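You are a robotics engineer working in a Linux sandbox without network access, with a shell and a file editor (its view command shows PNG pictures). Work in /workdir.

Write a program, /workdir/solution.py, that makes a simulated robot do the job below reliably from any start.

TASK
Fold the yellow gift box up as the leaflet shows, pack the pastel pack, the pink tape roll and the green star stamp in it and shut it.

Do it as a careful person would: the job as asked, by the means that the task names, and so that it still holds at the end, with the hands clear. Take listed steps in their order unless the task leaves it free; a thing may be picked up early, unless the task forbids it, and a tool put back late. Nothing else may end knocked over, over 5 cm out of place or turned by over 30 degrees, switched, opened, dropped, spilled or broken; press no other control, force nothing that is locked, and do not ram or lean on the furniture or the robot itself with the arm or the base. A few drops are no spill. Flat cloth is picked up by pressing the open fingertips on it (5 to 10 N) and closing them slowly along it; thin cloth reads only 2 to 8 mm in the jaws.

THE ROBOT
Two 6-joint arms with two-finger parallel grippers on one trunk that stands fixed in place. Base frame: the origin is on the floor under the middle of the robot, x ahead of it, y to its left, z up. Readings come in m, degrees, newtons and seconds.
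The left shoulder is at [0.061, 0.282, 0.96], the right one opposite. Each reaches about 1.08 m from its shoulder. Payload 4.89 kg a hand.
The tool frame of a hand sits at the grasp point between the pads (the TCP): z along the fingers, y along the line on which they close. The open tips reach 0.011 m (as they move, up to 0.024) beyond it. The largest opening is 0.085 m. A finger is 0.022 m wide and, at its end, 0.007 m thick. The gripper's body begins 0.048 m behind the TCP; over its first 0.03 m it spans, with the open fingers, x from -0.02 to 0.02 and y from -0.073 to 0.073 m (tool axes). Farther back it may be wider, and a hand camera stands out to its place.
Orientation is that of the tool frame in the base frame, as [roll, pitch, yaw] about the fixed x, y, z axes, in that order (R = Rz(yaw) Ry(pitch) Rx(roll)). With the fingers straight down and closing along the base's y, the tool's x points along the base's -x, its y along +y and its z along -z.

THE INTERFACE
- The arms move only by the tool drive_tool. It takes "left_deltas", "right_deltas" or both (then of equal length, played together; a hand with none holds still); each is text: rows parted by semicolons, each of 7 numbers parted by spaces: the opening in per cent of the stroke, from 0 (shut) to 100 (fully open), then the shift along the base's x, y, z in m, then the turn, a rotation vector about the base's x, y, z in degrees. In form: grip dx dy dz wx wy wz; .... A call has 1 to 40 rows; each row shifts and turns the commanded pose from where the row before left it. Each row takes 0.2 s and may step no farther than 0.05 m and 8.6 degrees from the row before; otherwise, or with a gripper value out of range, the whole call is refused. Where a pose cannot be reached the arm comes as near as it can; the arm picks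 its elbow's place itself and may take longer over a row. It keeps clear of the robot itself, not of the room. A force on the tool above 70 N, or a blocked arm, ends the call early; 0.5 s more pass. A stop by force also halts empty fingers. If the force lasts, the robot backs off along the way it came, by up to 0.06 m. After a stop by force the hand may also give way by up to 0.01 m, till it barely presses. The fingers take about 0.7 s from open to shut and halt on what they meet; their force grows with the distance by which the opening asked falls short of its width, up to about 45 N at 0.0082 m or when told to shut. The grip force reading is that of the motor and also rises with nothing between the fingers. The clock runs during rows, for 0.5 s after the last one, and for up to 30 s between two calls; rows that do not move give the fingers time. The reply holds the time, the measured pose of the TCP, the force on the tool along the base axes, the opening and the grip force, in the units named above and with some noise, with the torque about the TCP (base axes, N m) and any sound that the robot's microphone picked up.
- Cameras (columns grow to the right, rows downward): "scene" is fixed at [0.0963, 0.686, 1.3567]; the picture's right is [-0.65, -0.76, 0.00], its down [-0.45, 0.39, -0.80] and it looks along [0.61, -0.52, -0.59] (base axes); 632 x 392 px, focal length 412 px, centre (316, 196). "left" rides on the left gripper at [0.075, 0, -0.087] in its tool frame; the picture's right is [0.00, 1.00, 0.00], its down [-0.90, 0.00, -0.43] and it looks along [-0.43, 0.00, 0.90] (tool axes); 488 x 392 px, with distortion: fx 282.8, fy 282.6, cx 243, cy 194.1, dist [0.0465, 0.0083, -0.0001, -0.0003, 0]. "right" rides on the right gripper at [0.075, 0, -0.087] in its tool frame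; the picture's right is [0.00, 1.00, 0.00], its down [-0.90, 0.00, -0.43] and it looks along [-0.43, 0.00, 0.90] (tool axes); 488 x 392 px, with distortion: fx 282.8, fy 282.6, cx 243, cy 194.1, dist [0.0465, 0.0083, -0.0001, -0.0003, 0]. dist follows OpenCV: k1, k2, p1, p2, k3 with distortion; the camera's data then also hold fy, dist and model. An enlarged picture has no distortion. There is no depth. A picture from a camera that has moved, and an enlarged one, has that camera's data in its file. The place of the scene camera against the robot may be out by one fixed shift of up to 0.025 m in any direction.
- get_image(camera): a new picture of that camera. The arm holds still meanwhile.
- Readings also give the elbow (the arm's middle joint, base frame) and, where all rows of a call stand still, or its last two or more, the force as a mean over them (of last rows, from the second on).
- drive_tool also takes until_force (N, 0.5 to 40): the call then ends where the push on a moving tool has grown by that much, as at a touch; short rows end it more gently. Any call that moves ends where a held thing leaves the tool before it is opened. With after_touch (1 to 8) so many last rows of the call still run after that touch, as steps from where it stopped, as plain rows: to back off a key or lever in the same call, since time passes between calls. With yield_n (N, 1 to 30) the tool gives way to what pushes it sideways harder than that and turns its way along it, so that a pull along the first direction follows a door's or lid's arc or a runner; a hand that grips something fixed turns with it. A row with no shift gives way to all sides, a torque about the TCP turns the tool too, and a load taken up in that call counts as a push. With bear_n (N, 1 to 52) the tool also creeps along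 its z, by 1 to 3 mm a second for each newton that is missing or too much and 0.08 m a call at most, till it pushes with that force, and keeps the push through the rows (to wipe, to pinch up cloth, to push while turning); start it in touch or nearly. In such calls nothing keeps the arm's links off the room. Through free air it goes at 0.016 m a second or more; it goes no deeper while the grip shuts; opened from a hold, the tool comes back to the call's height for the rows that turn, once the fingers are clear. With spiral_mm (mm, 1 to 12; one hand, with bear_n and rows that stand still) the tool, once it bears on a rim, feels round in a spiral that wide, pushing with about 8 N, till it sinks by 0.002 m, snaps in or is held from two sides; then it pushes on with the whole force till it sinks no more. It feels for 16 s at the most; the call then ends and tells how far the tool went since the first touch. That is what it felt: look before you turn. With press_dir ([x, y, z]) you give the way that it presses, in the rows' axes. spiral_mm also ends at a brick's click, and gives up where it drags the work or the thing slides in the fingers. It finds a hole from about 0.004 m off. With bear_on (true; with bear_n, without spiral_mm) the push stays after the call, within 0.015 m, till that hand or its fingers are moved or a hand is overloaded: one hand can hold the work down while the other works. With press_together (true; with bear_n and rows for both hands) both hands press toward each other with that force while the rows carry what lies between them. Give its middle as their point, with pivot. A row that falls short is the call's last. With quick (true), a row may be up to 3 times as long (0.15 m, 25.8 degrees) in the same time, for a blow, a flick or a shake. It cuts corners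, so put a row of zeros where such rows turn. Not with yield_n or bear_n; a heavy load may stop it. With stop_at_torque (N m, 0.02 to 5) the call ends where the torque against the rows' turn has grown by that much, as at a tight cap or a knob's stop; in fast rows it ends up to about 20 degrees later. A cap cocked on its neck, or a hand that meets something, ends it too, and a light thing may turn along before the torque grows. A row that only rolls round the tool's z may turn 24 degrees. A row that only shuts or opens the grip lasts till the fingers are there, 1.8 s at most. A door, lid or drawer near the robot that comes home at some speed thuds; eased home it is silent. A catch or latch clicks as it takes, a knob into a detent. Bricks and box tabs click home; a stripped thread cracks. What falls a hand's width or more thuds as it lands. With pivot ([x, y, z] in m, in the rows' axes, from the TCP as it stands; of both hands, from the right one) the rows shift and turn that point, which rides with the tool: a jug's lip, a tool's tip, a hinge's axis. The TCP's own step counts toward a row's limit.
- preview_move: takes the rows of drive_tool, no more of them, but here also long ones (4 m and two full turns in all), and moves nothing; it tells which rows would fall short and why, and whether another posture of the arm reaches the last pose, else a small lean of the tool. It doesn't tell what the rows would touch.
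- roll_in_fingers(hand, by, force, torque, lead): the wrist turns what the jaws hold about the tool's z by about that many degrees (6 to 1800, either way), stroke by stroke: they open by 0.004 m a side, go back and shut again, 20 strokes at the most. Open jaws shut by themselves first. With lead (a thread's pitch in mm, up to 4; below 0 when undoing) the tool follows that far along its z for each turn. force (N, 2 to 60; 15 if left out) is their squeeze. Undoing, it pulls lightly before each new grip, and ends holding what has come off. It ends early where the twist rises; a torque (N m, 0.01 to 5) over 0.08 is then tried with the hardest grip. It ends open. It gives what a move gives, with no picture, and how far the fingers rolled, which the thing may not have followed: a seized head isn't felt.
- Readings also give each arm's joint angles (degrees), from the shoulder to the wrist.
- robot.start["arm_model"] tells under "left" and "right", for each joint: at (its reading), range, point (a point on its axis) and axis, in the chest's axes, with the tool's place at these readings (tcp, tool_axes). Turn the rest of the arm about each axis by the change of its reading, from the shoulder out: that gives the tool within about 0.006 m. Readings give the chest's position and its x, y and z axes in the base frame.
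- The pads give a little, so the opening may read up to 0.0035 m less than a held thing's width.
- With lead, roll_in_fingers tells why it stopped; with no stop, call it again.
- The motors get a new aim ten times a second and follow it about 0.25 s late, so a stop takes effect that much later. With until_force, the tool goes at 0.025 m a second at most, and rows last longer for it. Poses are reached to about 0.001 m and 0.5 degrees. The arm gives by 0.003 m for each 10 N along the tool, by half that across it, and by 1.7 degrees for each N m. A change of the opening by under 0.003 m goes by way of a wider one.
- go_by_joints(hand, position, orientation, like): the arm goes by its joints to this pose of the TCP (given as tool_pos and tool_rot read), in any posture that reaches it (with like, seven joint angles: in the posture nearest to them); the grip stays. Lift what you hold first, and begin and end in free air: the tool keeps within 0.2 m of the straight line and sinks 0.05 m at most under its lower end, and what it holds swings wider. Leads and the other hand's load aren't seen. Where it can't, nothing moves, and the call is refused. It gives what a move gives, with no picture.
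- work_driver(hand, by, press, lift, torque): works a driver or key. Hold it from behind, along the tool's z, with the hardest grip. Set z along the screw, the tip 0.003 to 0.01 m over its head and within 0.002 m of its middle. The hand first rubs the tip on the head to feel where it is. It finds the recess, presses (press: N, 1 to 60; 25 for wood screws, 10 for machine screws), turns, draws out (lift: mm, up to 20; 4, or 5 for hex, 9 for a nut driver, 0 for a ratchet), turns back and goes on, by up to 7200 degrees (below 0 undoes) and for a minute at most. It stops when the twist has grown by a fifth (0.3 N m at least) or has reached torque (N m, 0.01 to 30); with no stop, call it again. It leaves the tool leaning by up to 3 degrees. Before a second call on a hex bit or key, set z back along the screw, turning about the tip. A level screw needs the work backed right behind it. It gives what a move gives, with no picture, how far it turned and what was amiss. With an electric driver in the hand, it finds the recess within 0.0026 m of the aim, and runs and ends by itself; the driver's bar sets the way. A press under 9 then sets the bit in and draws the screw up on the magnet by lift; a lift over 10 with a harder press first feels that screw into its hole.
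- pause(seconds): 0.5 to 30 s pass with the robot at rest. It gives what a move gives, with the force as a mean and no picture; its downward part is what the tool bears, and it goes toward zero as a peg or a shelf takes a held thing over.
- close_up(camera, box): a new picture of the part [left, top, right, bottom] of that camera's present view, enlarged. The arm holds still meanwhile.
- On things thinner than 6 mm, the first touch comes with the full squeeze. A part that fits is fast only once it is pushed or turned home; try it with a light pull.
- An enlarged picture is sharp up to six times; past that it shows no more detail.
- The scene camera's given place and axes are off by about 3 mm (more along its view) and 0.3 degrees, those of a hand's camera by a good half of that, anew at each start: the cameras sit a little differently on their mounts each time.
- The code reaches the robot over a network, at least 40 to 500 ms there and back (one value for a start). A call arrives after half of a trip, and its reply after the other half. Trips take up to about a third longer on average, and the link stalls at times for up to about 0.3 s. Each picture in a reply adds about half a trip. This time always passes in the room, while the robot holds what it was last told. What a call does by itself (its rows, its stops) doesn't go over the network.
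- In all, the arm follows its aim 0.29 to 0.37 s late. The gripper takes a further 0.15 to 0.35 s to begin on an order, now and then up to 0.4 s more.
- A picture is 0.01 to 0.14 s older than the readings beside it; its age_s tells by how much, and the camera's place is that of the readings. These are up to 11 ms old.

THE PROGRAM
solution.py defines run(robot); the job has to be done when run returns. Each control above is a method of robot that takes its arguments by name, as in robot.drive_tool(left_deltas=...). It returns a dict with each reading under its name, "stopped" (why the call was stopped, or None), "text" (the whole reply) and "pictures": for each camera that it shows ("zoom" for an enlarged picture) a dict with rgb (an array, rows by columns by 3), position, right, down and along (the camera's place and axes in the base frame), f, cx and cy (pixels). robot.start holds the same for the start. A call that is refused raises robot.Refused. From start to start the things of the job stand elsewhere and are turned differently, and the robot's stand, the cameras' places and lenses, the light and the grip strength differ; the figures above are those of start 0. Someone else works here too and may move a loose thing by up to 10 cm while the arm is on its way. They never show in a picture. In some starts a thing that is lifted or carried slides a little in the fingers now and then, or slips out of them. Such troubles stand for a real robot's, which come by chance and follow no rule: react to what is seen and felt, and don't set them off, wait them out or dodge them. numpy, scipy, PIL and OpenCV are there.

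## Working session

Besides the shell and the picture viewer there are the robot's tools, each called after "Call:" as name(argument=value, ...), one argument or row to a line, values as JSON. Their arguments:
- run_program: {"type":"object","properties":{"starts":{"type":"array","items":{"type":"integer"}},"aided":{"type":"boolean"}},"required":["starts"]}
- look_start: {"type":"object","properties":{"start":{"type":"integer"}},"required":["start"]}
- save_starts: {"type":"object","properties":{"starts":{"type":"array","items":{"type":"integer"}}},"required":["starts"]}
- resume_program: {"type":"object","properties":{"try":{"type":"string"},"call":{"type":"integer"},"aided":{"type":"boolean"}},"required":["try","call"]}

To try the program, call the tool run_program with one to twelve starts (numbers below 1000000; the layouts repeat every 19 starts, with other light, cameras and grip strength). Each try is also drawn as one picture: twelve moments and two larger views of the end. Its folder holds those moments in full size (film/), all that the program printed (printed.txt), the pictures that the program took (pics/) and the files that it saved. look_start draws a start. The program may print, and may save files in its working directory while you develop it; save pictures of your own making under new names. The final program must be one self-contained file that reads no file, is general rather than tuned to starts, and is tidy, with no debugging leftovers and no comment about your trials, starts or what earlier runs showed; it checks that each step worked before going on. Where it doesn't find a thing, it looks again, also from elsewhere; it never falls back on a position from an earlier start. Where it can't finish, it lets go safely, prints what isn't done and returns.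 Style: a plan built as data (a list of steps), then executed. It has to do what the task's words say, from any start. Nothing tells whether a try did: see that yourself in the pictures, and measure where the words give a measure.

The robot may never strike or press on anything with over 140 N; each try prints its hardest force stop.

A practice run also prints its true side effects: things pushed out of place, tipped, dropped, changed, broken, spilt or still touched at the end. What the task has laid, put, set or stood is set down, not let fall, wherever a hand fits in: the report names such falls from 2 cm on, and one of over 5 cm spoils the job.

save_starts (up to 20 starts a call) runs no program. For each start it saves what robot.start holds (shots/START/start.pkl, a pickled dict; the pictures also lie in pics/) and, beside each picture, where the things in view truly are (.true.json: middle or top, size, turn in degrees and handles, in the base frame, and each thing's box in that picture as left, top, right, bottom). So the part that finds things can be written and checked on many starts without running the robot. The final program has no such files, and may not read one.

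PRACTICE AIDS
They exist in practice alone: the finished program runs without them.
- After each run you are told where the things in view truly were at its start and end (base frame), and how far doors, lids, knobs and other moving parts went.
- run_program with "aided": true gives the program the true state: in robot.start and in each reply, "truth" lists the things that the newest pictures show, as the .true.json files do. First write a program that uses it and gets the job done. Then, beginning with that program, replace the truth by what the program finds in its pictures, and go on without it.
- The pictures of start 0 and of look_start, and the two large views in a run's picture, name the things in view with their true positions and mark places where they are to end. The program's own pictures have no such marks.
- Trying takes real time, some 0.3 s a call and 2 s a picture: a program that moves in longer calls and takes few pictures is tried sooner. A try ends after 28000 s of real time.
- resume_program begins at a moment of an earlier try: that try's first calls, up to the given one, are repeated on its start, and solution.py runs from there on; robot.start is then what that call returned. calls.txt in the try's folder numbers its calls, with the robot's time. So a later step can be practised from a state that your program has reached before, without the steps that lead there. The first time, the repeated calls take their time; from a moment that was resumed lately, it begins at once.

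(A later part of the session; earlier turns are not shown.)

```bash
cd /workdir && cat src/d_fold.py
```

```text
# ---------------------------------------------------------------- folding the tray of the box

NEAR_SIDE_HOLD = Hold("right", (15, -45), vec(-0.45, -0.9, 0))
FAR_SIDE_HOLD = Hold("right", (-20, -45))
FRONT_WALL_HOLD = Hold("right", (-55, -130), vec(-0.4, -0.9, 0), 35)
BACK_HOLD = Hold("left", (0, 65), V)
FLOOR_HOLD = Hold("right", (-10, -20), None, 20)
SIDES = {-1: "near", 1: "far"}


def find_blank(job):
    """Find the flat blank roughly in any picture, then from above."""
    arms, guess = job.arms, Frame((750, 170, 740), 0)
    for place in (None, (620, 200, 1080), (700, 0, 1100), (700, 380, 1100)):
        if place:
            job.move(left=[Way(vec(*place), UPRIGHT, 0)])
        for camera in ("left", "scene"):
            picture = Picture(job.robot.get_image(camera=camera)["pictures"][camera])
            fit = fit_box([picture], search_box(picture, job.angles, guess), job.angles, doubt=(100, 100, 20, 30))
            if fit.share > 0.6 and fit.matched > 100:
                job.box = fit.frame
                job.move(**{hand: [arms.shifted(hand, gap=0)] for hand in HANDS})
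                return
    raise Trouble("the blank is not to be seen")


def measure_blank(job):
    job.hold(NEAR_SIDE_HOLD, 40, U * 7)
    job.calibrate("left", VIEWS["left"], 100)
    job.first_place = job.box


def crank(job, hand, hinge, out, length, rot, to=40, dwell=0):
    """Lift a flat flap: the fingertip presses on its edge and carries it round by friction.

    It ends on the table just outside the edge, which the crease now keeps in the air, or did so before.
    """
    force, spot = 14, (-PAD_HALF_WIDTH * np.sign(out @ rot[:, 0]), 0)
    at = lambda radius, z, step=45: job.box.way(hinge + out * radius + UP * z, rot, spot=spot, step=step)
    arc = lambda radius, angle: at(radius * cos(angle), AXIS + radius * sin(angle))
    radius = length - force * GIVE[0] - 2
    job.move(**{hand: [job.rise(hand), at(length + 7, CLEAR), at(length + 7, 10)]
                + [at(length + 7, -2.5, 5)] * 2 + [at(radius, -2.5, 4)] * 3})
    for _ in range(4):
        missing = force - job.felt(hand) @ out
        if missing < 1.5:
            break
        radius -= missing * GIVE[0] + 1
        job.move(**{hand: [at(radius, -2.5, 4)] * 3})
    if job.felt(hand) @ out < force / 2:
        job.move(**{hand: [at(length + 8, 2, 8)]})
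        return
    moved = (job.box.from_base(job.arms.tip(hand, spot)) - hinge) @ out - length
    job.box = Frame(job.box.to_base(out * moved), job.box.yaw)
    job.move(**{hand: [arc(radius - moved, angle) for angle in [*sweep(0, to, 300 / length), *[to] * (2 + 5 * dwell)]]})
    job.move(**{hand: [arc(length + 8, to + 2), arc(length + 14, to / 2), at(length + 8, 2)]})


def raise_side(job, side):
    """Raise a side wall and bend it over so far that it springs back to upright."""
    out, length, peak, spot = U * side, 51, 158, (PAD_HALF_WIDTH * side, 0)
    job.hold(FAR_SIDE_HOLD if side > 0 else NEAR_SIDE_HOLD, 40, -7 * out)

    def behind(angle, step=45):
        along, outside = out * cos(angle) + UP * sin(angle), out * sin(angle) - UP * cos(angle)
        point = vec(101.5 * side, 68, AXIS) + outside * AXIS
        if angle < 90:
            point += along * length - UP * 9 - out * np.interp(angle, (35, 80), (6, 0))
        else:
            point += along * (length - 9)
        return job.box.way(point, UPRIGHT, spot=spot, step=step)

    crank(job, "left", vec(101.5 * side, 25 if side < 0 else 0, 0), out, length, UPRIGHT)
    job.move(left=[job.box.way((160.5 * side, 68, 2), UPRIGHT, spot=spot), behind(11, 5)]
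             + [behind(angle) for angle in sweep(11, peak, 8)])
    job.robot.pause(seconds=6)
    back = [behind(angle) for angle in sweep(peak, 79, 8)]
    job.move(left=back + [back[-1]._replace(pos=back[-1].pos + job.box.axes @ out * 8)])
    job.angles.update({SIDES[side] + " front ear": -30, SIDES[side] + " back ear": -30})


def slide_box(job, hand, grip, rot, route):
    """Slide the box, pinched at `grip`, through these frames."""
    job.move(**{hand: [frame.way(grip, rot, job.arms.opening(hand), step=15)._replace(gap=0) for frame in route]})
    job.box = route[-1]


def draw_near(job):
    """Pinch the near side and slide the box square, nearer and to the left, where both hands can get round it."""
    x, y, z = job.first_place.origin
    grip, rot, target = vec(-102, 30, 22), aim(-UP, V), Frame((min(x - 45, 715), max(y + 40, 180), z), 0)
    job.go_to_view("right", *VIEWS["right"][1])
    job.look()
    job.move(left=[job.box.way(grip + UP * 80, rot, 40), job.box.way(grip, rot, 40, step=25)])
    job.move(left=[job.arms.shifted("left", gap=0)])
    require(1 < job.arms.opening("left") < 6, "the fingers missed the side wall")
    slide_box(job, "left", grip, rot, [Frame(job.box.to_base(V * 25), job.box.yaw), target])
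    job.move(left=[job.arms.shifted("left", gap=30)])
    job.move(left=[job.rise("left")])
    job.look()
    require(apart(job.box, target) < 35, "the box did not come along")
    job.calibrate("right", VIEWS["right"], 0.01)


def fold_ear(job, side, end):
    """Swing an ear in round its upright crease. side: -1 near, 1 far; end: -1 front, 1 back."""
    if end > 0:
        hold, rot, peak = FAR_SIDE_HOLD, UPRIGHT, 161
    elif side > 0:
        hold, rot, peak = FRONT_WALL_HOLD, aim(-UP, V), 158
    else:
        toward = job.homeward("right", (-100, -100))
        hold, rot, peak = BACK_HOLD, aim(leaning(toward, 10), toward), 160
    job.hold(hold, 18)
    hand, ways = OTHER[hold.hand], []
    for angle in [-52, *sweep(-52, peak, 14)]:
        along = V * end * cos(angle) - U * side * sin(angle)
        outside = U * side * cos(angle) + V * end * sin(angle)
        height = np.interp(angle, (-20, 90, 130), (16, 30, 20))
        ways.append(job.against(vec(102.5 * side, 93.5 * end, height) + along * 38, outside, rot))
    above = lambda way: way._replace(pos=way.pos + UP * 60)
    job.move(**{hand: [job.rise(hand, 82), above(ways[0])] + ways + ways[-1:] * 18})
    job.move(**{hand: ways[-2:-8:-1] + [above(ways[-7])]})
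    if end < 0:  # Bending the ears leans the side out, so it is pushed upright again.
        at = lambda u, z, step=45: job.against(vec(u * side, -60, z), U * side, rot, step)
        job.move(**{hand: [at(118, 80), at(118, 38)] + [at(99, 38, 5)] * 3 + [at(112, 38, 5), at(112, 80)]})


ACROSS = aim(leaning(-U, 20), -U)
FRONT_GRIP = vec(0, -93, 18)


def pinch_front(job):
    job.move(right=[job.rise("right", 75)] + [job.box.way(FRONT_GRIP + UP * 57, ACROSS, 35)] * 3
             + [job.box.way(FRONT_GRIP, ACROSS, 35, step=20)]
             + [job.box.way(FRONT_GRIP, ACROSS, 12)._replace(gap=0)] * 2)
    job.move(right=[job.arms.shifted("right")])
    require(6 < job.arms.opening("right") < 15, "the fingers missed the front wall")


def release_front(job):
    """Let go of the front wall. The pinch tells more exactly than a picture where the wall stands."""
    job.box = Frame(job.box.to_base(V * (job.box.from_base(job.arms.tip("right")) - FRONT_GRIP)), job.box.yaw)
    job.move(right=[job.arms.shifted("right", gap=30)] * 3)
    job.move(right=[job.rise("right", 80)])


def raise_front(job):
    """Raise the front wall against the ears, and crease its top by pushing the inner wall on over them."""
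    job.hold(BACK_HOLD, 38, V * -7)
    crank(job, "right", vec(0, -147.5, 0), -V, 56.5, aim(-UP, -V), to=45, dwell=1)
    job.move(right=[job.box.way((0, v, z), ACROSS, step=step) for v, z, step in (
        (-226, 4, 45), (-208, 4, 6), (-202, 16, 6), (-190, 36, 8), (-165, 64, 12), (-140, 80, 12), (-118, 86, 12))])
    ways = []
    for angle in sweep(0, 112, 8):
        wall = np.interp(angle, (30, 80), (93, 87))
        along, outside = UP * cos(angle) + V * sin(angle), UP * sin(angle) - V * cos(angle)
        hinge = vec(0, -96.5 - 51 * cos(wall), AXIS + 51 * sin(wall) + np.interp(angle, (90, 112), (0, 2.5)))
        ways.append(job.against(hinge + along * 42, outside, turn(U, min(angle / 4, 15)) @ ACROSS))
    job.move(right=ways)
    job.robot.pause(seconds=4)
    job.move(right=[job.arms.shifted("right", job.box.axes @ vec(0, -30, 45), step=15),
                    job.arms.shifted("right", job.box.axes @ vec(0, -80, 70))])


def roll_inner_wall(job):
    """Roll the inner wall down over the ears between the fingers, and press its tabs into their slots."""
    def straddle(v, z, tilt, gap, step=45):
        return job.box.way((0, v, z), turn(U, tilt) @ ACROSS, gap, (PAD_HALF_WIDTH, -gap / 2), step)

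    job.hold(BACK_HOLD, 38, V * -7)
    wall = -98.5
    job.move(right=[straddle(-185, 100, 50, 85)] * 3
             + [straddle(-145, 45, 50, 85, 20), straddle(-135, 36, 50, 85, 10), straddle(wall, 45, 50, 85, 8)])
    job.move(right=[straddle(wall, z, tilt, gap, 4) for z, tilt, gap in (
        (45, 50, 46), (44, 30, 46), (38, 12, 46), (26, 8, 42), (18, 0, 36), (12, -6, 32)) for _ in range(2)])
    for tilt in (-4, 9, -5, 9, -5, 9, -5):  # The tabs drag on the floor; rocking the pinch walks them home.
        gap = np.clip(job.arms.opening("right") - 6, 10, 24)
        job.move(right=[straddle(wall + 0.5, 12, tilt, gap, 4)._replace(gap=0)] * 6)
        if tilt < 0 and job.arms.opening("right") < 11.5:
            break
    require(6 < job.arms.opening("right") < 14, "the inner wall did not come down")
    job.move(right=[straddle(wall + 0.5, 11, -12, 10, 4)._replace(gap=0)] * 3)
    release_front(job)
    at = lambda z, step=45: job.box.way((0, -88.5, z), aim(leaning(-U, 10), -U), step=step)
    job.move(right=[at(75)] * 3 + [at(60)] + [at(43, 3)] * 3 + [at(75)])
    require(job.arms.clicks >= 2, "the tabs did not click home")


def turn_box(job):
    """Pinch the front wall and turn the lid toward the left arm; the pinch stays to hold the box."""
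    x, y, z = job.box.origin
    target = Frame((x, min(y, max(job.first_place.origin[1] - 68, 180)), z), 13)
    pinch_front(job)
    job.go_to_view("left", *VIEWS["left"][0])
    slide_box(job, "right", FRONT_GRIP, ACROSS, [Frame(job.box.origin + (target.origin - job.box.origin) * part,
                                                       job.box.yaw + (target.yaw - job.box.yaw) * part)
                                                 for part in sweep(0, 1, 0.125)])
    job.look()
    require(apart(job.box, target) < 35, "the box did not come along")


# ---------------------------------------------------------------- folding the lid

def lid_frame(wall, lid):
    """The lid's hinge, the direction along the lid and the normal of its inner face."""
    slope = wall + lid
    return (vec(0, 96.5 + 51 * cos(wall), AXIS + 51 * sin(wall)),
            V * cos(slope) + UP * sin(slope), UP * cos(slope) - V * sin(slope))


def from_behind(lean):
    return aim(leaning(V, lean), -U)


def raise_back(job):
    """Tip the box to get a finger under the lid's end, and sweep lid and back wall up. They stay a third up."""
    polar = lambda radius, angle: vec(0, 96.5 + radius * cos(angle), AXIS + radius * sin(angle))
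    if job.arms.opening("right") < 6 or job.arms.command["right"].gap:
        pinch_front(job)
    level = job.arms.command["right"]
    edge, tilt = job.box.to_base(vec(0, -98, 0)), turn(job.box.axes @ U, 9)
    job.move(left=[job.box.way((0, 410, 200), from_behind(55)), job.box.way((0, 410, 16), from_behind(55))])
    job.move(right=[Way(edge + tilt @ (level.pos - edge), tilt @ level.rot, 0, 3)])
    job.move(left=[job.box.way((0, 356, 16), from_behind(55), step=15)])
    job.move(right=[level._replace(step=3)])
    ways = [job.box.way(polar(np.interp(angle, (10, 100), (258, 240)), angle),
                        from_behind(np.interp(angle, (40, 100), (55, 35))), step=30) for angle in sweep(4, 104, 7)]
    job.move(left=ways + ways[-1:] * 20)
    job.move(left=ways[:8:-1] + [job.box.way(polar(310, 68), from_behind(40), step=15)])
    release_front(job)


def fold_wing(job, side):
    """Pinch a wing and roll it in, then squeeze it down on the lid so far that it springs back to upright."""
    job.hold(FLOOR_HOLD, 45)
    hinge, along, inward = lid_frame(32.5, 3.5)

    def at(angle, outward, off, gap, height, tilt=0.15, step=45):
        """The hand along the crease, rolled by `angle`, its fingertips `outward` and `off` the rolled plane."""
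        out, normal = U * side * cos(angle) + inward * sin(angle), inward * cos(angle) - U * side * sin(angle)
        point = hinge + U * side * 97 + along * height + out * (outward + tilt * (height - 146)) + normal * off
        return job.box.way(point, aim(-along - tilt * out, -side * out), gap, step=step)

    pinching = lambda angle: at(angle, 26, 0, 3, 148)._replace(gap=0)
    flat = lambda outward, off, gap, height, step=45: at(0, outward, off, gap, height, 0.25, step)
    again = job.angles[SIDES[side] + " wing"] > 45
    if not again:
        job.move(left=[job.rise("left", 230), at(0, 26, 60, 85, 200), at(0, 26, 0, 85, 185)])
        job.move(left=[at(0, 26, 0, 85, 148, step=15), pinching(0)])
        job.move(left=[pinching(0)])
        require(1 < job.arms.opening("left") < 6, "the fingers missed the wing")
        job.move(left=[pinching(angle) for angle in [*sweep(0, 128, 8), *[128] * 4, *sweep(128, 72, 8)]])
        job.move(left=[at(72, 26, 0, 30, 148)] * 3 + [at(72, 26, 0, 30, 192), flat(50, -5, 50, 192)])
    else:
        job.move(left=[job.rise("left", 230), flat(50, 80, 50, 192), flat(50, -5, 50, 192)])
    job.move(left=[flat(50, -5, 50, 144), flat(-8, -5, 50, 144, 8)])
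    for gap in (9, 6, 3, 0):
        job.move(left=[job.arms.shifted("left", gap=gap)] * 3)
        if job.arms.opening("left") < (8.5 if again else 10.5):
            break
    job.robot.pause(seconds=4)
    job.move(left=[job.arms.shifted("left", gap=50)] * 3)
    job.move(left=[flat(-8, 4, 50, 144), flat(50, 4, 50, 144, 15), flat(50, 70, 50, 150)])


def fold_tuck_flap(job):
    """Pinch the tuck flap and bend it over; the lid sinks a little meanwhile."""
    def at(angle, gap, depth, wall=33, step=45):
        hinge, along, inward = lid_frame(wall, 3)
        out = along * cos(angle) + inward * sin(angle)
        return job.box.way(hinge + along * 182.7 + out * depth, aim(-out, -U), gap, step=step)

    pinching = lambda angle, wall: at(angle, 3, 12, wall)._replace(gap=0)
    job.hold(FLOOR_HOLD, 40)
    job.move(left=[job.rise("left", 230), job.box.way((0, 380, 240), from_behind(50), 85), at(0, 85, 90), at(0, 85, 60)])
    job.move(left=[at(0, 85, 12, step=15), pinching(0, 33)])
    job.move(left=[pinching(0, 33)])
    require(1 < job.arms.opening("left") < 6, "the fingers missed the tuck flap")
    job.move(left=[pinching(angle, np.interp(angle, (40, 135), (33, 18))) for angle in sweep(0, 135, 8)])
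    job.robot.pause(seconds=4)
    job.move(left=[pinching(angle, np.interp(angle, (81, 135), (36, 18))) for angle in sweep(135, 81, 8)])
    job.move(left=[at(81, 25, 12, 36)] * 3 + [at(81, 25, 90, 36)])
    job.angles["back wall"] = 26


def shut_lid(job):
    """Push the lid over from behind. The right fingers, on the front wall, hold the box and guide the flap inside."""
    def on_wall_top(lean, z, step=45, v=0):
        """The fingers' end across the top of the front wall, jutting 4 mm over its inner edge."""
        return job.box.way((0, v - 97.8, 53.7 + z), aim(leaning(-V, lean), -V), spot=(2.7, 0), step=step)

    def on_lid(wall, lid, reach, step=25):
        hinge, along, inward = lid_frame(wall, lid)
        return job.against(hinge + along * reach, -inward, from_behind(np.interp(wall + lid, (60, 110, 170), (55, 42, 40))), step)

    def push(force, *lids):
        return job.move({"until_force": force}, left=[on_lid(92, lid, np.interp(lid, (10, 50, 67), (30, 55, 85)), 10) for lid in lids])

    behind = lambda v, z, step=45: job.box.way((0, v, z), from_behind(55), step=step)
    height = lambda: job.box.from_base(job.arms.tip("left"))[2]
    job.look(creases=("back wall", "lid") if job.angles["lid"] > 20 else (), views=ASIDE + VIEWS["left"])
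    job.move(left=[job.rise("left", 260), behind(380, 260)])
    pinch_front(job)
    release_front(job)
    job.move(right=[on_wall_top(30, 40), on_wall_top(30, 8)] + [on_wall_top(30, -12, 3, 1)] * 3)
    require(job.felt("right")[2] > 10, "the fingers missed the top of the front wall")
    job.move(left=[behind(380, 28), behind(290, 28, 25)])
    # The back wall has to stand before the lid bends, or the wings land on the ears; so the finger moves near the crease.
    job.move(left=[on_lid(wall, wall / 12, 150 + wall / 4) for wall in sweep(13, 75, 7)]
             + [on_lid(75, 6, 30), on_lid(92, 10, 30, 8)])
    require(not push(16, 20, 30, 40, 50, 60), "a wing caught on a side wall")
    push(7, 67)
    job.move(right=[on_wall_top(lean, -12, 3) for lean in (24, 17, 10)])
    require(not push(22, 71, 75, 78, 81) and height() < 72.5, "the tuck flap caught on the front wall")
    job.move(right=[on_wall_top(10, 3, 4), on_wall_top(15, 3, 4, -14)])
    push(25, 86, 89, 92, 95)
    job.robot.pause(seconds=5)
    require(height() < 57, "the lid did not go down")
    job.move(right=[job.rise("right")], left=[job.rise("left")])
```

```bash
cd /workdir && cat src/b_vision.py
```

```text
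# ---------------------------------------------------------------- the blank

CARD = 2.7
AXIS = CARD / 2

# A panel turns about the line through `hinge` that is square to `out`; its outline is that of the flat blank.
Panel = namedtuple("Panel", "parent hinge out outline")


def blank_panels():
    def band(start, end, half_start, half_end):
        return [(-half_start, start), (half_start, start), (half_end, end), (-half_end, end)]

    panels = {"base": Panel(None, (0, 0), V, band(-96.5, 96.5, 101.5, 101.5)),
              "front wall": Panel("base", (0, -96.5), -V, band(-96.5, -147.5, 102, 102)),
              "wall top": Panel("front wall", (0, -147.5), -V, band(-147.5 + AXIS, -154.5 - AXIS, 100, 100)),
              "inner wall": Panel("wall top", (0, -154.5), -V, band(-154.5, -204.3, 98.5, 96)),
              "back wall": Panel("base", (0, 96.5), V, band(96.5, 147.5, 102, 102)),
              "lid": Panel("back wall", (0, 147.5), V, band(147.5, 330.2, 97, 97)),
              "tuck flap": Panel("lid", (0, 330.2), V, band(330.2, 373, 92, 81))}
    ear = np.array([(105, 93.5), (150, 93.5), (150, 132), (141, 152), (105, 152)])
    wing = np.array([(97, 152), (116, 164), (131, 182), (139.5, 201), (139.5, 307), (97, 323)])
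    for name, side in (("near", -1), ("far", 1)):
        panels[name + " side"] = Panel("base", (101.5 * side, 0), U * side,
                                       [(u * side, v) for v, u in band(101.5, 152, 93.5, 93.5)])
        panels[name + " wing"] = Panel("lid", (97 * side, 0), U * side, wing * (side, 1))
        for which, end in (("front", -1), ("back", 1)):
            panels[f"{name} {which} ear"] = Panel(name + " side", (0, 93.5 * end), V * end, ear * (side, end))
    return panels


PANELS = blank_panels()


def folded(angles):
    """The corners of both faces of each panel in the box frame, with the creases at these angles."""
    placed, corners = {None: (np.eye(3), np.zeros(3))}, {}
    for name, panel in PANELS.items():
        rot, shift = placed[panel.parent]
        hinge, fold = vec(*panel.hinge, AXIS), turn(np.cross(panel.out, UP), angles.get(name, 0))
        rot, shift = placed[name] = rot @ fold, shift + rot @ (hinge - fold @ hinge)
        corners[name] = np.array([(u, v, z) for z in (0, CARD) for u, v in panel.outline]) @ rot.T + shift
    return corners


# ---------------------------------------------------------------- pictures

class Picture:
    """A camera's picture without its distortion. `mount` corrects the camera's place (mm) and aim (degrees)."""

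    def __init__(self, data, mount=np.zeros(6)):
        self.rgb, self.f, self.centre = data["rgb"], data["f"], vec(data["cx"], data["cy"])
        if data.get("dist") is not None:
            lens = lambda fy: np.array([(self.f, 0, data["cx"]), (0, fy, data["cy"]), (0, 0, 1)])
            self.rgb = cv2.undistort(self.rgb, lens(data["fy"]), vec(*data["dist"]), None, lens(self.f))
        self.given = 1000 * vec(*data["position"]), np.column_stack([data["right"], data["down"], data["along"]])
        self.remount(mount)
        red, green, blue = cv2.GaussianBlur(self.rgb.astype(np.float32) + 1, (0, 0), 0.7).transpose(2, 0, 1)
        yellow = np.clip((0.42 - blue / green) / 0.08, -1, 1)
        yellow[(green < 0.48 * red) | (green > 1.05 * red)] = -1
        # 1 on card, -1 on anything else, 0 where the black fingers hide what is there.
        self.card = np.where(np.maximum(red, green) < np.where(yellow > 0, 30, 62), 0, yellow).astype(np.float32)

    def remount(self, mount):
        position, axes = self.given
        self.position = position + axes @ mount[:3]
        self.axes = axes @ Rotation.from_rotvec(np.radians(mount[3:])).as_matrix()

    def project(self, points):
        seen = (points - self.position) @ self.axes
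        return self.centre + self.f * seen[..., :2] / np.maximum(seen[..., 2:], 5)

    def on_level(self, pixels, z):
        """Where the rays through these pixels meet the level at height z."""
        flat = (np.asarray(pixels, float) - self.centre) / self.f
        rays = np.concatenate([flat, np.ones_like(flat[..., :1])], -1) @ self.axes.T
        return self.position + rays * (z - self.position[2]) / rays[..., 2:]

    def near_face(self, frame, panel):
        """Which of a panel's corners belong to the face that the camera sees; the cut edges aren't yellow."""
        count = len(panel) // 2
        return np.arange(count) + count * ((panel[count] - panel[0]) @ (frame.from_base(self.position) - panel[0]) > AXIS * CARD)

    def silhouette(self, frame, corners):
        return paint([self.project(frame.to_base(panel[self.near_face(frame, panel)])) for panel in corners.values()],
                     self.card.shape)


def sample(image, pixels):
    return cv2.remap(image, pixels.astype(np.float32), None, cv2.INTER_LINEAR)


def paint(shapes, size):
    """A mask of the convex hulls of some sets of pixels."""
    mask = np.zeros(size, np.uint8)
    for pixels in shapes:
        cv2.fillConvexPoly(mask, cv2.convexHull(np.round(np.clip(pixels, -9999, 9999) * 8).astype(np.int32)), 1, shift=3)
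    return mask


def search(picture, evidence, parts, near, reach, cell, yaws):
    """Where within `reach` of the frame `near` a thing of convex parts best covers the evidence in a picture.

    Gives the frame, and a score that is 1 when the evidence fills the thing's outline and ends there.
    """
    half = int(max(np.linalg.norm(part[:, :2], axis=1).max() + part[:, 2].max() for part in parts) / cell) + 8
    steps = np.arange(-half - int(reach / cell), half + int(reach / cell) + 1) * cell
    grid = np.stack(np.meshgrid(steps, steps, [0]), -1)[:, :, 0] + near.origin
    seen, eye, best = sample(evidence, picture.project(grid)), picture.position - near.origin, (near, -1)
    for yaw in yaws:
        shadows = [eye[:2] + (part - eye)[:, :2] * eye[2] / np.maximum(eye[2] - part[:, 2:], 0.2 * eye[2])
                   for part in (part @ turn(UP, yaw).T for part in parts)]
        inside = paint([shadow / cell + half for shadow in shadows], (2 * half + 1,) * 2)
        around = cv2.dilate(inside, np.ones((11, 11), np.uint8)) - inside
        pattern = (inside / inside.sum() - around / max(1, around.sum())) / 2
        _, score, _, place = cv2.minMaxLoc(cv2.matchTemplate(seen, pattern.astype(np.float32), cv2.TM_CCORR))
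        if score > best[1]:
            best = Frame(grid[place[1] + half, place[0] + half], yaw), score
    return best


def search_box(picture, angles, near):
    return search(picture, picture.card, list(folded(angles).values()), near, 300, 5, range(-45, 46, 3))[0]


Rim = namedtuple("Rim", "ends part normal pixel matched judged")


def trace_rim(picture, frame, angles, reach):
    """Points on the box's outline, each with the nearest border of the yellow within `reach` pixels."""
    corners = folded(angles)
    ends, parts, first = [], [], 0
    for panel in corners.values():
        face = picture.near_face(frame, panel)
        hull = face[cv2.convexHull(picture.project(frame.to_base(panel[face])).astype(np.float32), returnPoints=False).ravel()]
        for a, b in zip(hull, np.roll(hull, -1)):
            count = int(np.linalg.norm(panel[a] - panel[b]) / 6)
            ends += [(first + a, first + b)] * count
            parts += list((np.arange(count) + 0.5) / count)
        first += len(panel)
    ends, parts = np.array(ends), np.array(parts)[:, None]
    points = frame.to_base(np.vstack(list(corners.values())))
    a, b = points[ends[:, 0]], points[ends[:, 1]]
    pixels = picture.project(a + (b - a) * parts)
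    along = picture.project(a + (b - a) * (parts + 0.001)) - pixels
    normals = along[:, ::-1] * (1, -1) / (np.linalg.norm(along, axis=1, keepdims=True) + 1e-9)
    across = lambda steps: pixels[:, None] + normals[:, None] * np.asarray(steps)[:, None]
    on_rim = ~sample(picture.silhouette(frame, corners), across([2.5, 4, 6])).any(1)
    steps = np.arange(-reach - 3, reach + 4)
    profile = sample(picture.card, across(steps))
    inner, outer = profile[:, 3:-4], profile[:, 4:-3]
    border = (inner > 0) & (outer <= 0) & (profile[:, :-7] > 0.4) & (profile[:, 7:] < -0.4)
    offsets = steps[3:-4] + inner / np.maximum(inner - outer, 1e-6)
    nearest = np.where(border, abs(offsets), np.inf).argmin(1)
    offset = offsets[np.arange(len(pixels)), nearest]
    found = on_rim & border.any(1)
    judged = on_rim & sample(picture.card, across([-4, 4])).all(1)
    return Rim(ends[found], parts[found], normals[found], (pixels + normals * offset[:, None])[found],
               np.sum(found & (abs(offset) < 1.5)), np.sum(judged))


Fit = namedtuple("Fit", "frame angles mount matched share")


def fit_box(pictures, frame, angles, loose=None, mount=None, doubt=(100, 100, 0.01, 30)):
    """Fit the box's outline to the yellow in pictures of one camera.

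    `doubt` is that of the frame's x, y, z and yaw. `loose` names the creases that are fitted too, each with
    its doubt. Given a `mount`, the camera's seat on its hand is fitted as well.
    """
    loose = loose or {}
    doubt = vec(*doubt, *loose.values(), *([] if mount is None else [2, 2, 2, 0.2, 0.2, 0.2]))

    def state(x):
        if mount is not None:
            for picture in pictures:
                picture.remount(mount + x[-6:])
        return (Frame(frame.origin + x[:3], frame.yaw + x[3]),
                {**angles, **{name: angles.get(name, 0) + change for name, change in zip(loose, x[4:])}})

    def misses(x):
        trial, trial_angles = state(x)
        points, found = trial.to_base(np.vstack(list(folded(trial_angles).values()))), []
        for picture, rim in zip(pictures, rims):
            a, b = points[rim.ends[:, 0]], points[rim.ends[:, 1]]
            found.append(np.sum((picture.project(a + (b - a) * rim.part) - rim.pixel) * rim.normal, 1))
        return np.concatenate(found)

    x = np.zeros(len(doubt))
    for reach in (24, 16, 10, 6, 4, 3, 3):
        rims = [trace_rim(picture, *state(x), reach) for picture in pictures]
        miss = misses(x)
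        slope = np.column_stack([(misses(x + 0.01 * step) - miss) / 0.01 for step in np.eye(len(x))])
        change = np.zeros(len(x))
        for _ in range(6):
            weight = 1 / (1 + ((miss + slope @ change) / (reach / 4)) ** 2) / (reach / 2) ** 2
            change = -np.linalg.solve(slope.T * weight @ slope + np.diag(doubt ** -2.0),
                                      slope.T @ (weight * miss) + x / doubt ** 2)
        x = x + change
    matched = sum(rim.matched for rim in rims)
    return Fit(*state(x), None if mount is None else mount + x[-6:], matched,
               matched / max(1, sum(rim.judged for rim in rims)))


def read_creases(picture, frame, angles, names):
    """The angles of some creases that explain the yellow best; of those that do so alike, the nearest to the expected."""
    expected = vec(*(angles[name] for name in names))

    def merit(trial):
        covered = picture.silhouette(frame, folded({**angles, **dict(zip(names, trial))}))
        return np.sum(picture.card * covered) - 4 * np.sum(abs(trial - expected))

    best = expected
    for changes in (range(-96, 49, 4 * len(names) or 4), (-4, 0, 4), (-4, -2, 0, 2, 4), (-1, 0, 1)):
        best = max((best + change for change in product(changes, repeat=len(names))), key=merit)
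    return {**angles, **dict(zip(names, best))}


# ---------------------------------------------------------------- the things to pack

# `shows` tells how much of a thing's outline each colour fills at the least; the first one gives it away.
Thing = namedtuple("Thing", "name size round bevel shows")
PACK = Thing("pastel pack", (90, 50, 16), False, 0, {"white or blue": 0.45, "green or blue": 0.025})
TAPE = Thing("pink tape roll", (44, 44, 16), True, 0, {"pink": 0.35})
STAMP = Thing("green star stamp", (40, 30, 18), False, 2.5, {"green": 0.15})
THINGS = (PACK, TAPE, STAMP)

# How a thing lies: its frame has u along its length, and `size` is its length, width and height as it lies.
Sighting = namedtuple("Sighting", "frame size score")


def colours(picture):
    """Masks of the things' colours, judged against the wood of the table, and of all that is not wood or card."""
    red, green, blue = cv2.GaussianBlur(picture.rgb.astype(np.float32) + 1, (0, 0), 0.7).transpose(2, 0, 1)
    bluish, greenish = blue / green, green / red
    wood = (abs(greenish - 0.78) < 0.14) & (abs(bluish - 0.6) < 0.12) & (green > 50)
    bluish = bluish / (np.median(bluish[wood]) if wood.mean() > 0.03 else 0.62)
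    greenish = greenish / (np.median(greenish[wood]) if wood.mean() > 0.03 else 0.78)
    navy = (blue > 1.25 * red) & (blue > 20)
    lit = (np.maximum(red, green) > 58) | navy | (green > 1.3 * red) & (green > 25)
    masks = {"white or blue": (bluish > 1.22) & (greenish > 1.03),
             "pink": (bluish > 1.4) & (greenish > 0.55) & (greenish < 0.97),
             "green": (bluish < 1.25) & (greenish > 1.35),
             "green or blue": (greenish > 1.4) | navy,
             "any": (bluish > 1.22) | (greenish > 1.25) | (greenish < 0.78)}
    return {name: (mask & lit).astype(np.uint8) for name, mask in masks.items()}, lit


def resting_shapes(thing):
    """Size and corners of a thing for each way in which it can lie, the flat way first."""
    length, width, height = thing.size
    if thing.round:
        ring = np.array([(length / 2 * cos(a), length / 2 * sin(a), z) for a in range(0, 360, 20) for z in (0, height)])
        return [(thing.size, ring), ((length, height, length), ring[:, (0, 2, 1)] + (0, -height / 2, length / 2))]
    cube = np.array([(x, y, z) for x in (-0.5, 0.5) for y in (-0.5, 0.5) for z in (-0.5, 0.5)])
    return [(size, np.vstack([cube * (size - 2 * thing.bevel * cut) for cut in 1 - np.eye(3)]) + UP * size[2] / 2)
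            for size in (thing.size, (length, height, width), (width, height, length))]


def sight(picture, thing, level):
    """The best sighting of a thing that rests at about this level, or None."""
    masks, lit = colours(picture)
    own = masks[next(iter(thing.shows))]
    blobs = [cv2.convexHull(contour)[:, 0] for contour in cv2.findContours(
        cv2.morphologyEx(own, cv2.MORPH_CLOSE, np.ones((5, 5), np.uint8)), cv2.RETR_EXTERNAL, cv2.CHAIN_APPROX_SIMPLE)[0]]
    best = None
    for blob in blobs:
        outline = picture.on_level(blob, level + thing.size[2] / 2)
        area = cv2.contourArea(outline[:, :2].astype(np.float32)) / (thing.size[0] * thing.size[1])
        middle = (outline.min(0) + outline.max(0)) / 2
        if len(blob) < 4 or not 0.15 < area < 3 or not 0 < (middle - picture.position) @ picture.axes[:, 2] < 1200:
            continue
        filled = paint([blob], own.shape) | (own if thing.round else masks["any"])
        evidence = np.where(filled, 1, np.where(lit, -1, 0)).astype(np.float32)
        for rank, (size, corners) in enumerate(resting_shapes(thing)):
            yaws = [0] if thing.round and not rank else range(-90, 90, 5)
            frame, score = search(picture, evidence, [corners], Frame((*middle[:2], level), 0), 24, 1.2, yaws)
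            score -= 0.05 * bool(rank)
            inside = paint([picture.project(frame.to_base(corners))], own.shape) > 0
            if score > (best.score if best else 0.62) and all(masks[colour][inside].mean() > share for colour, share in thing.shows.items()):
                best = Sighting(frame, size, score)
    return best
```

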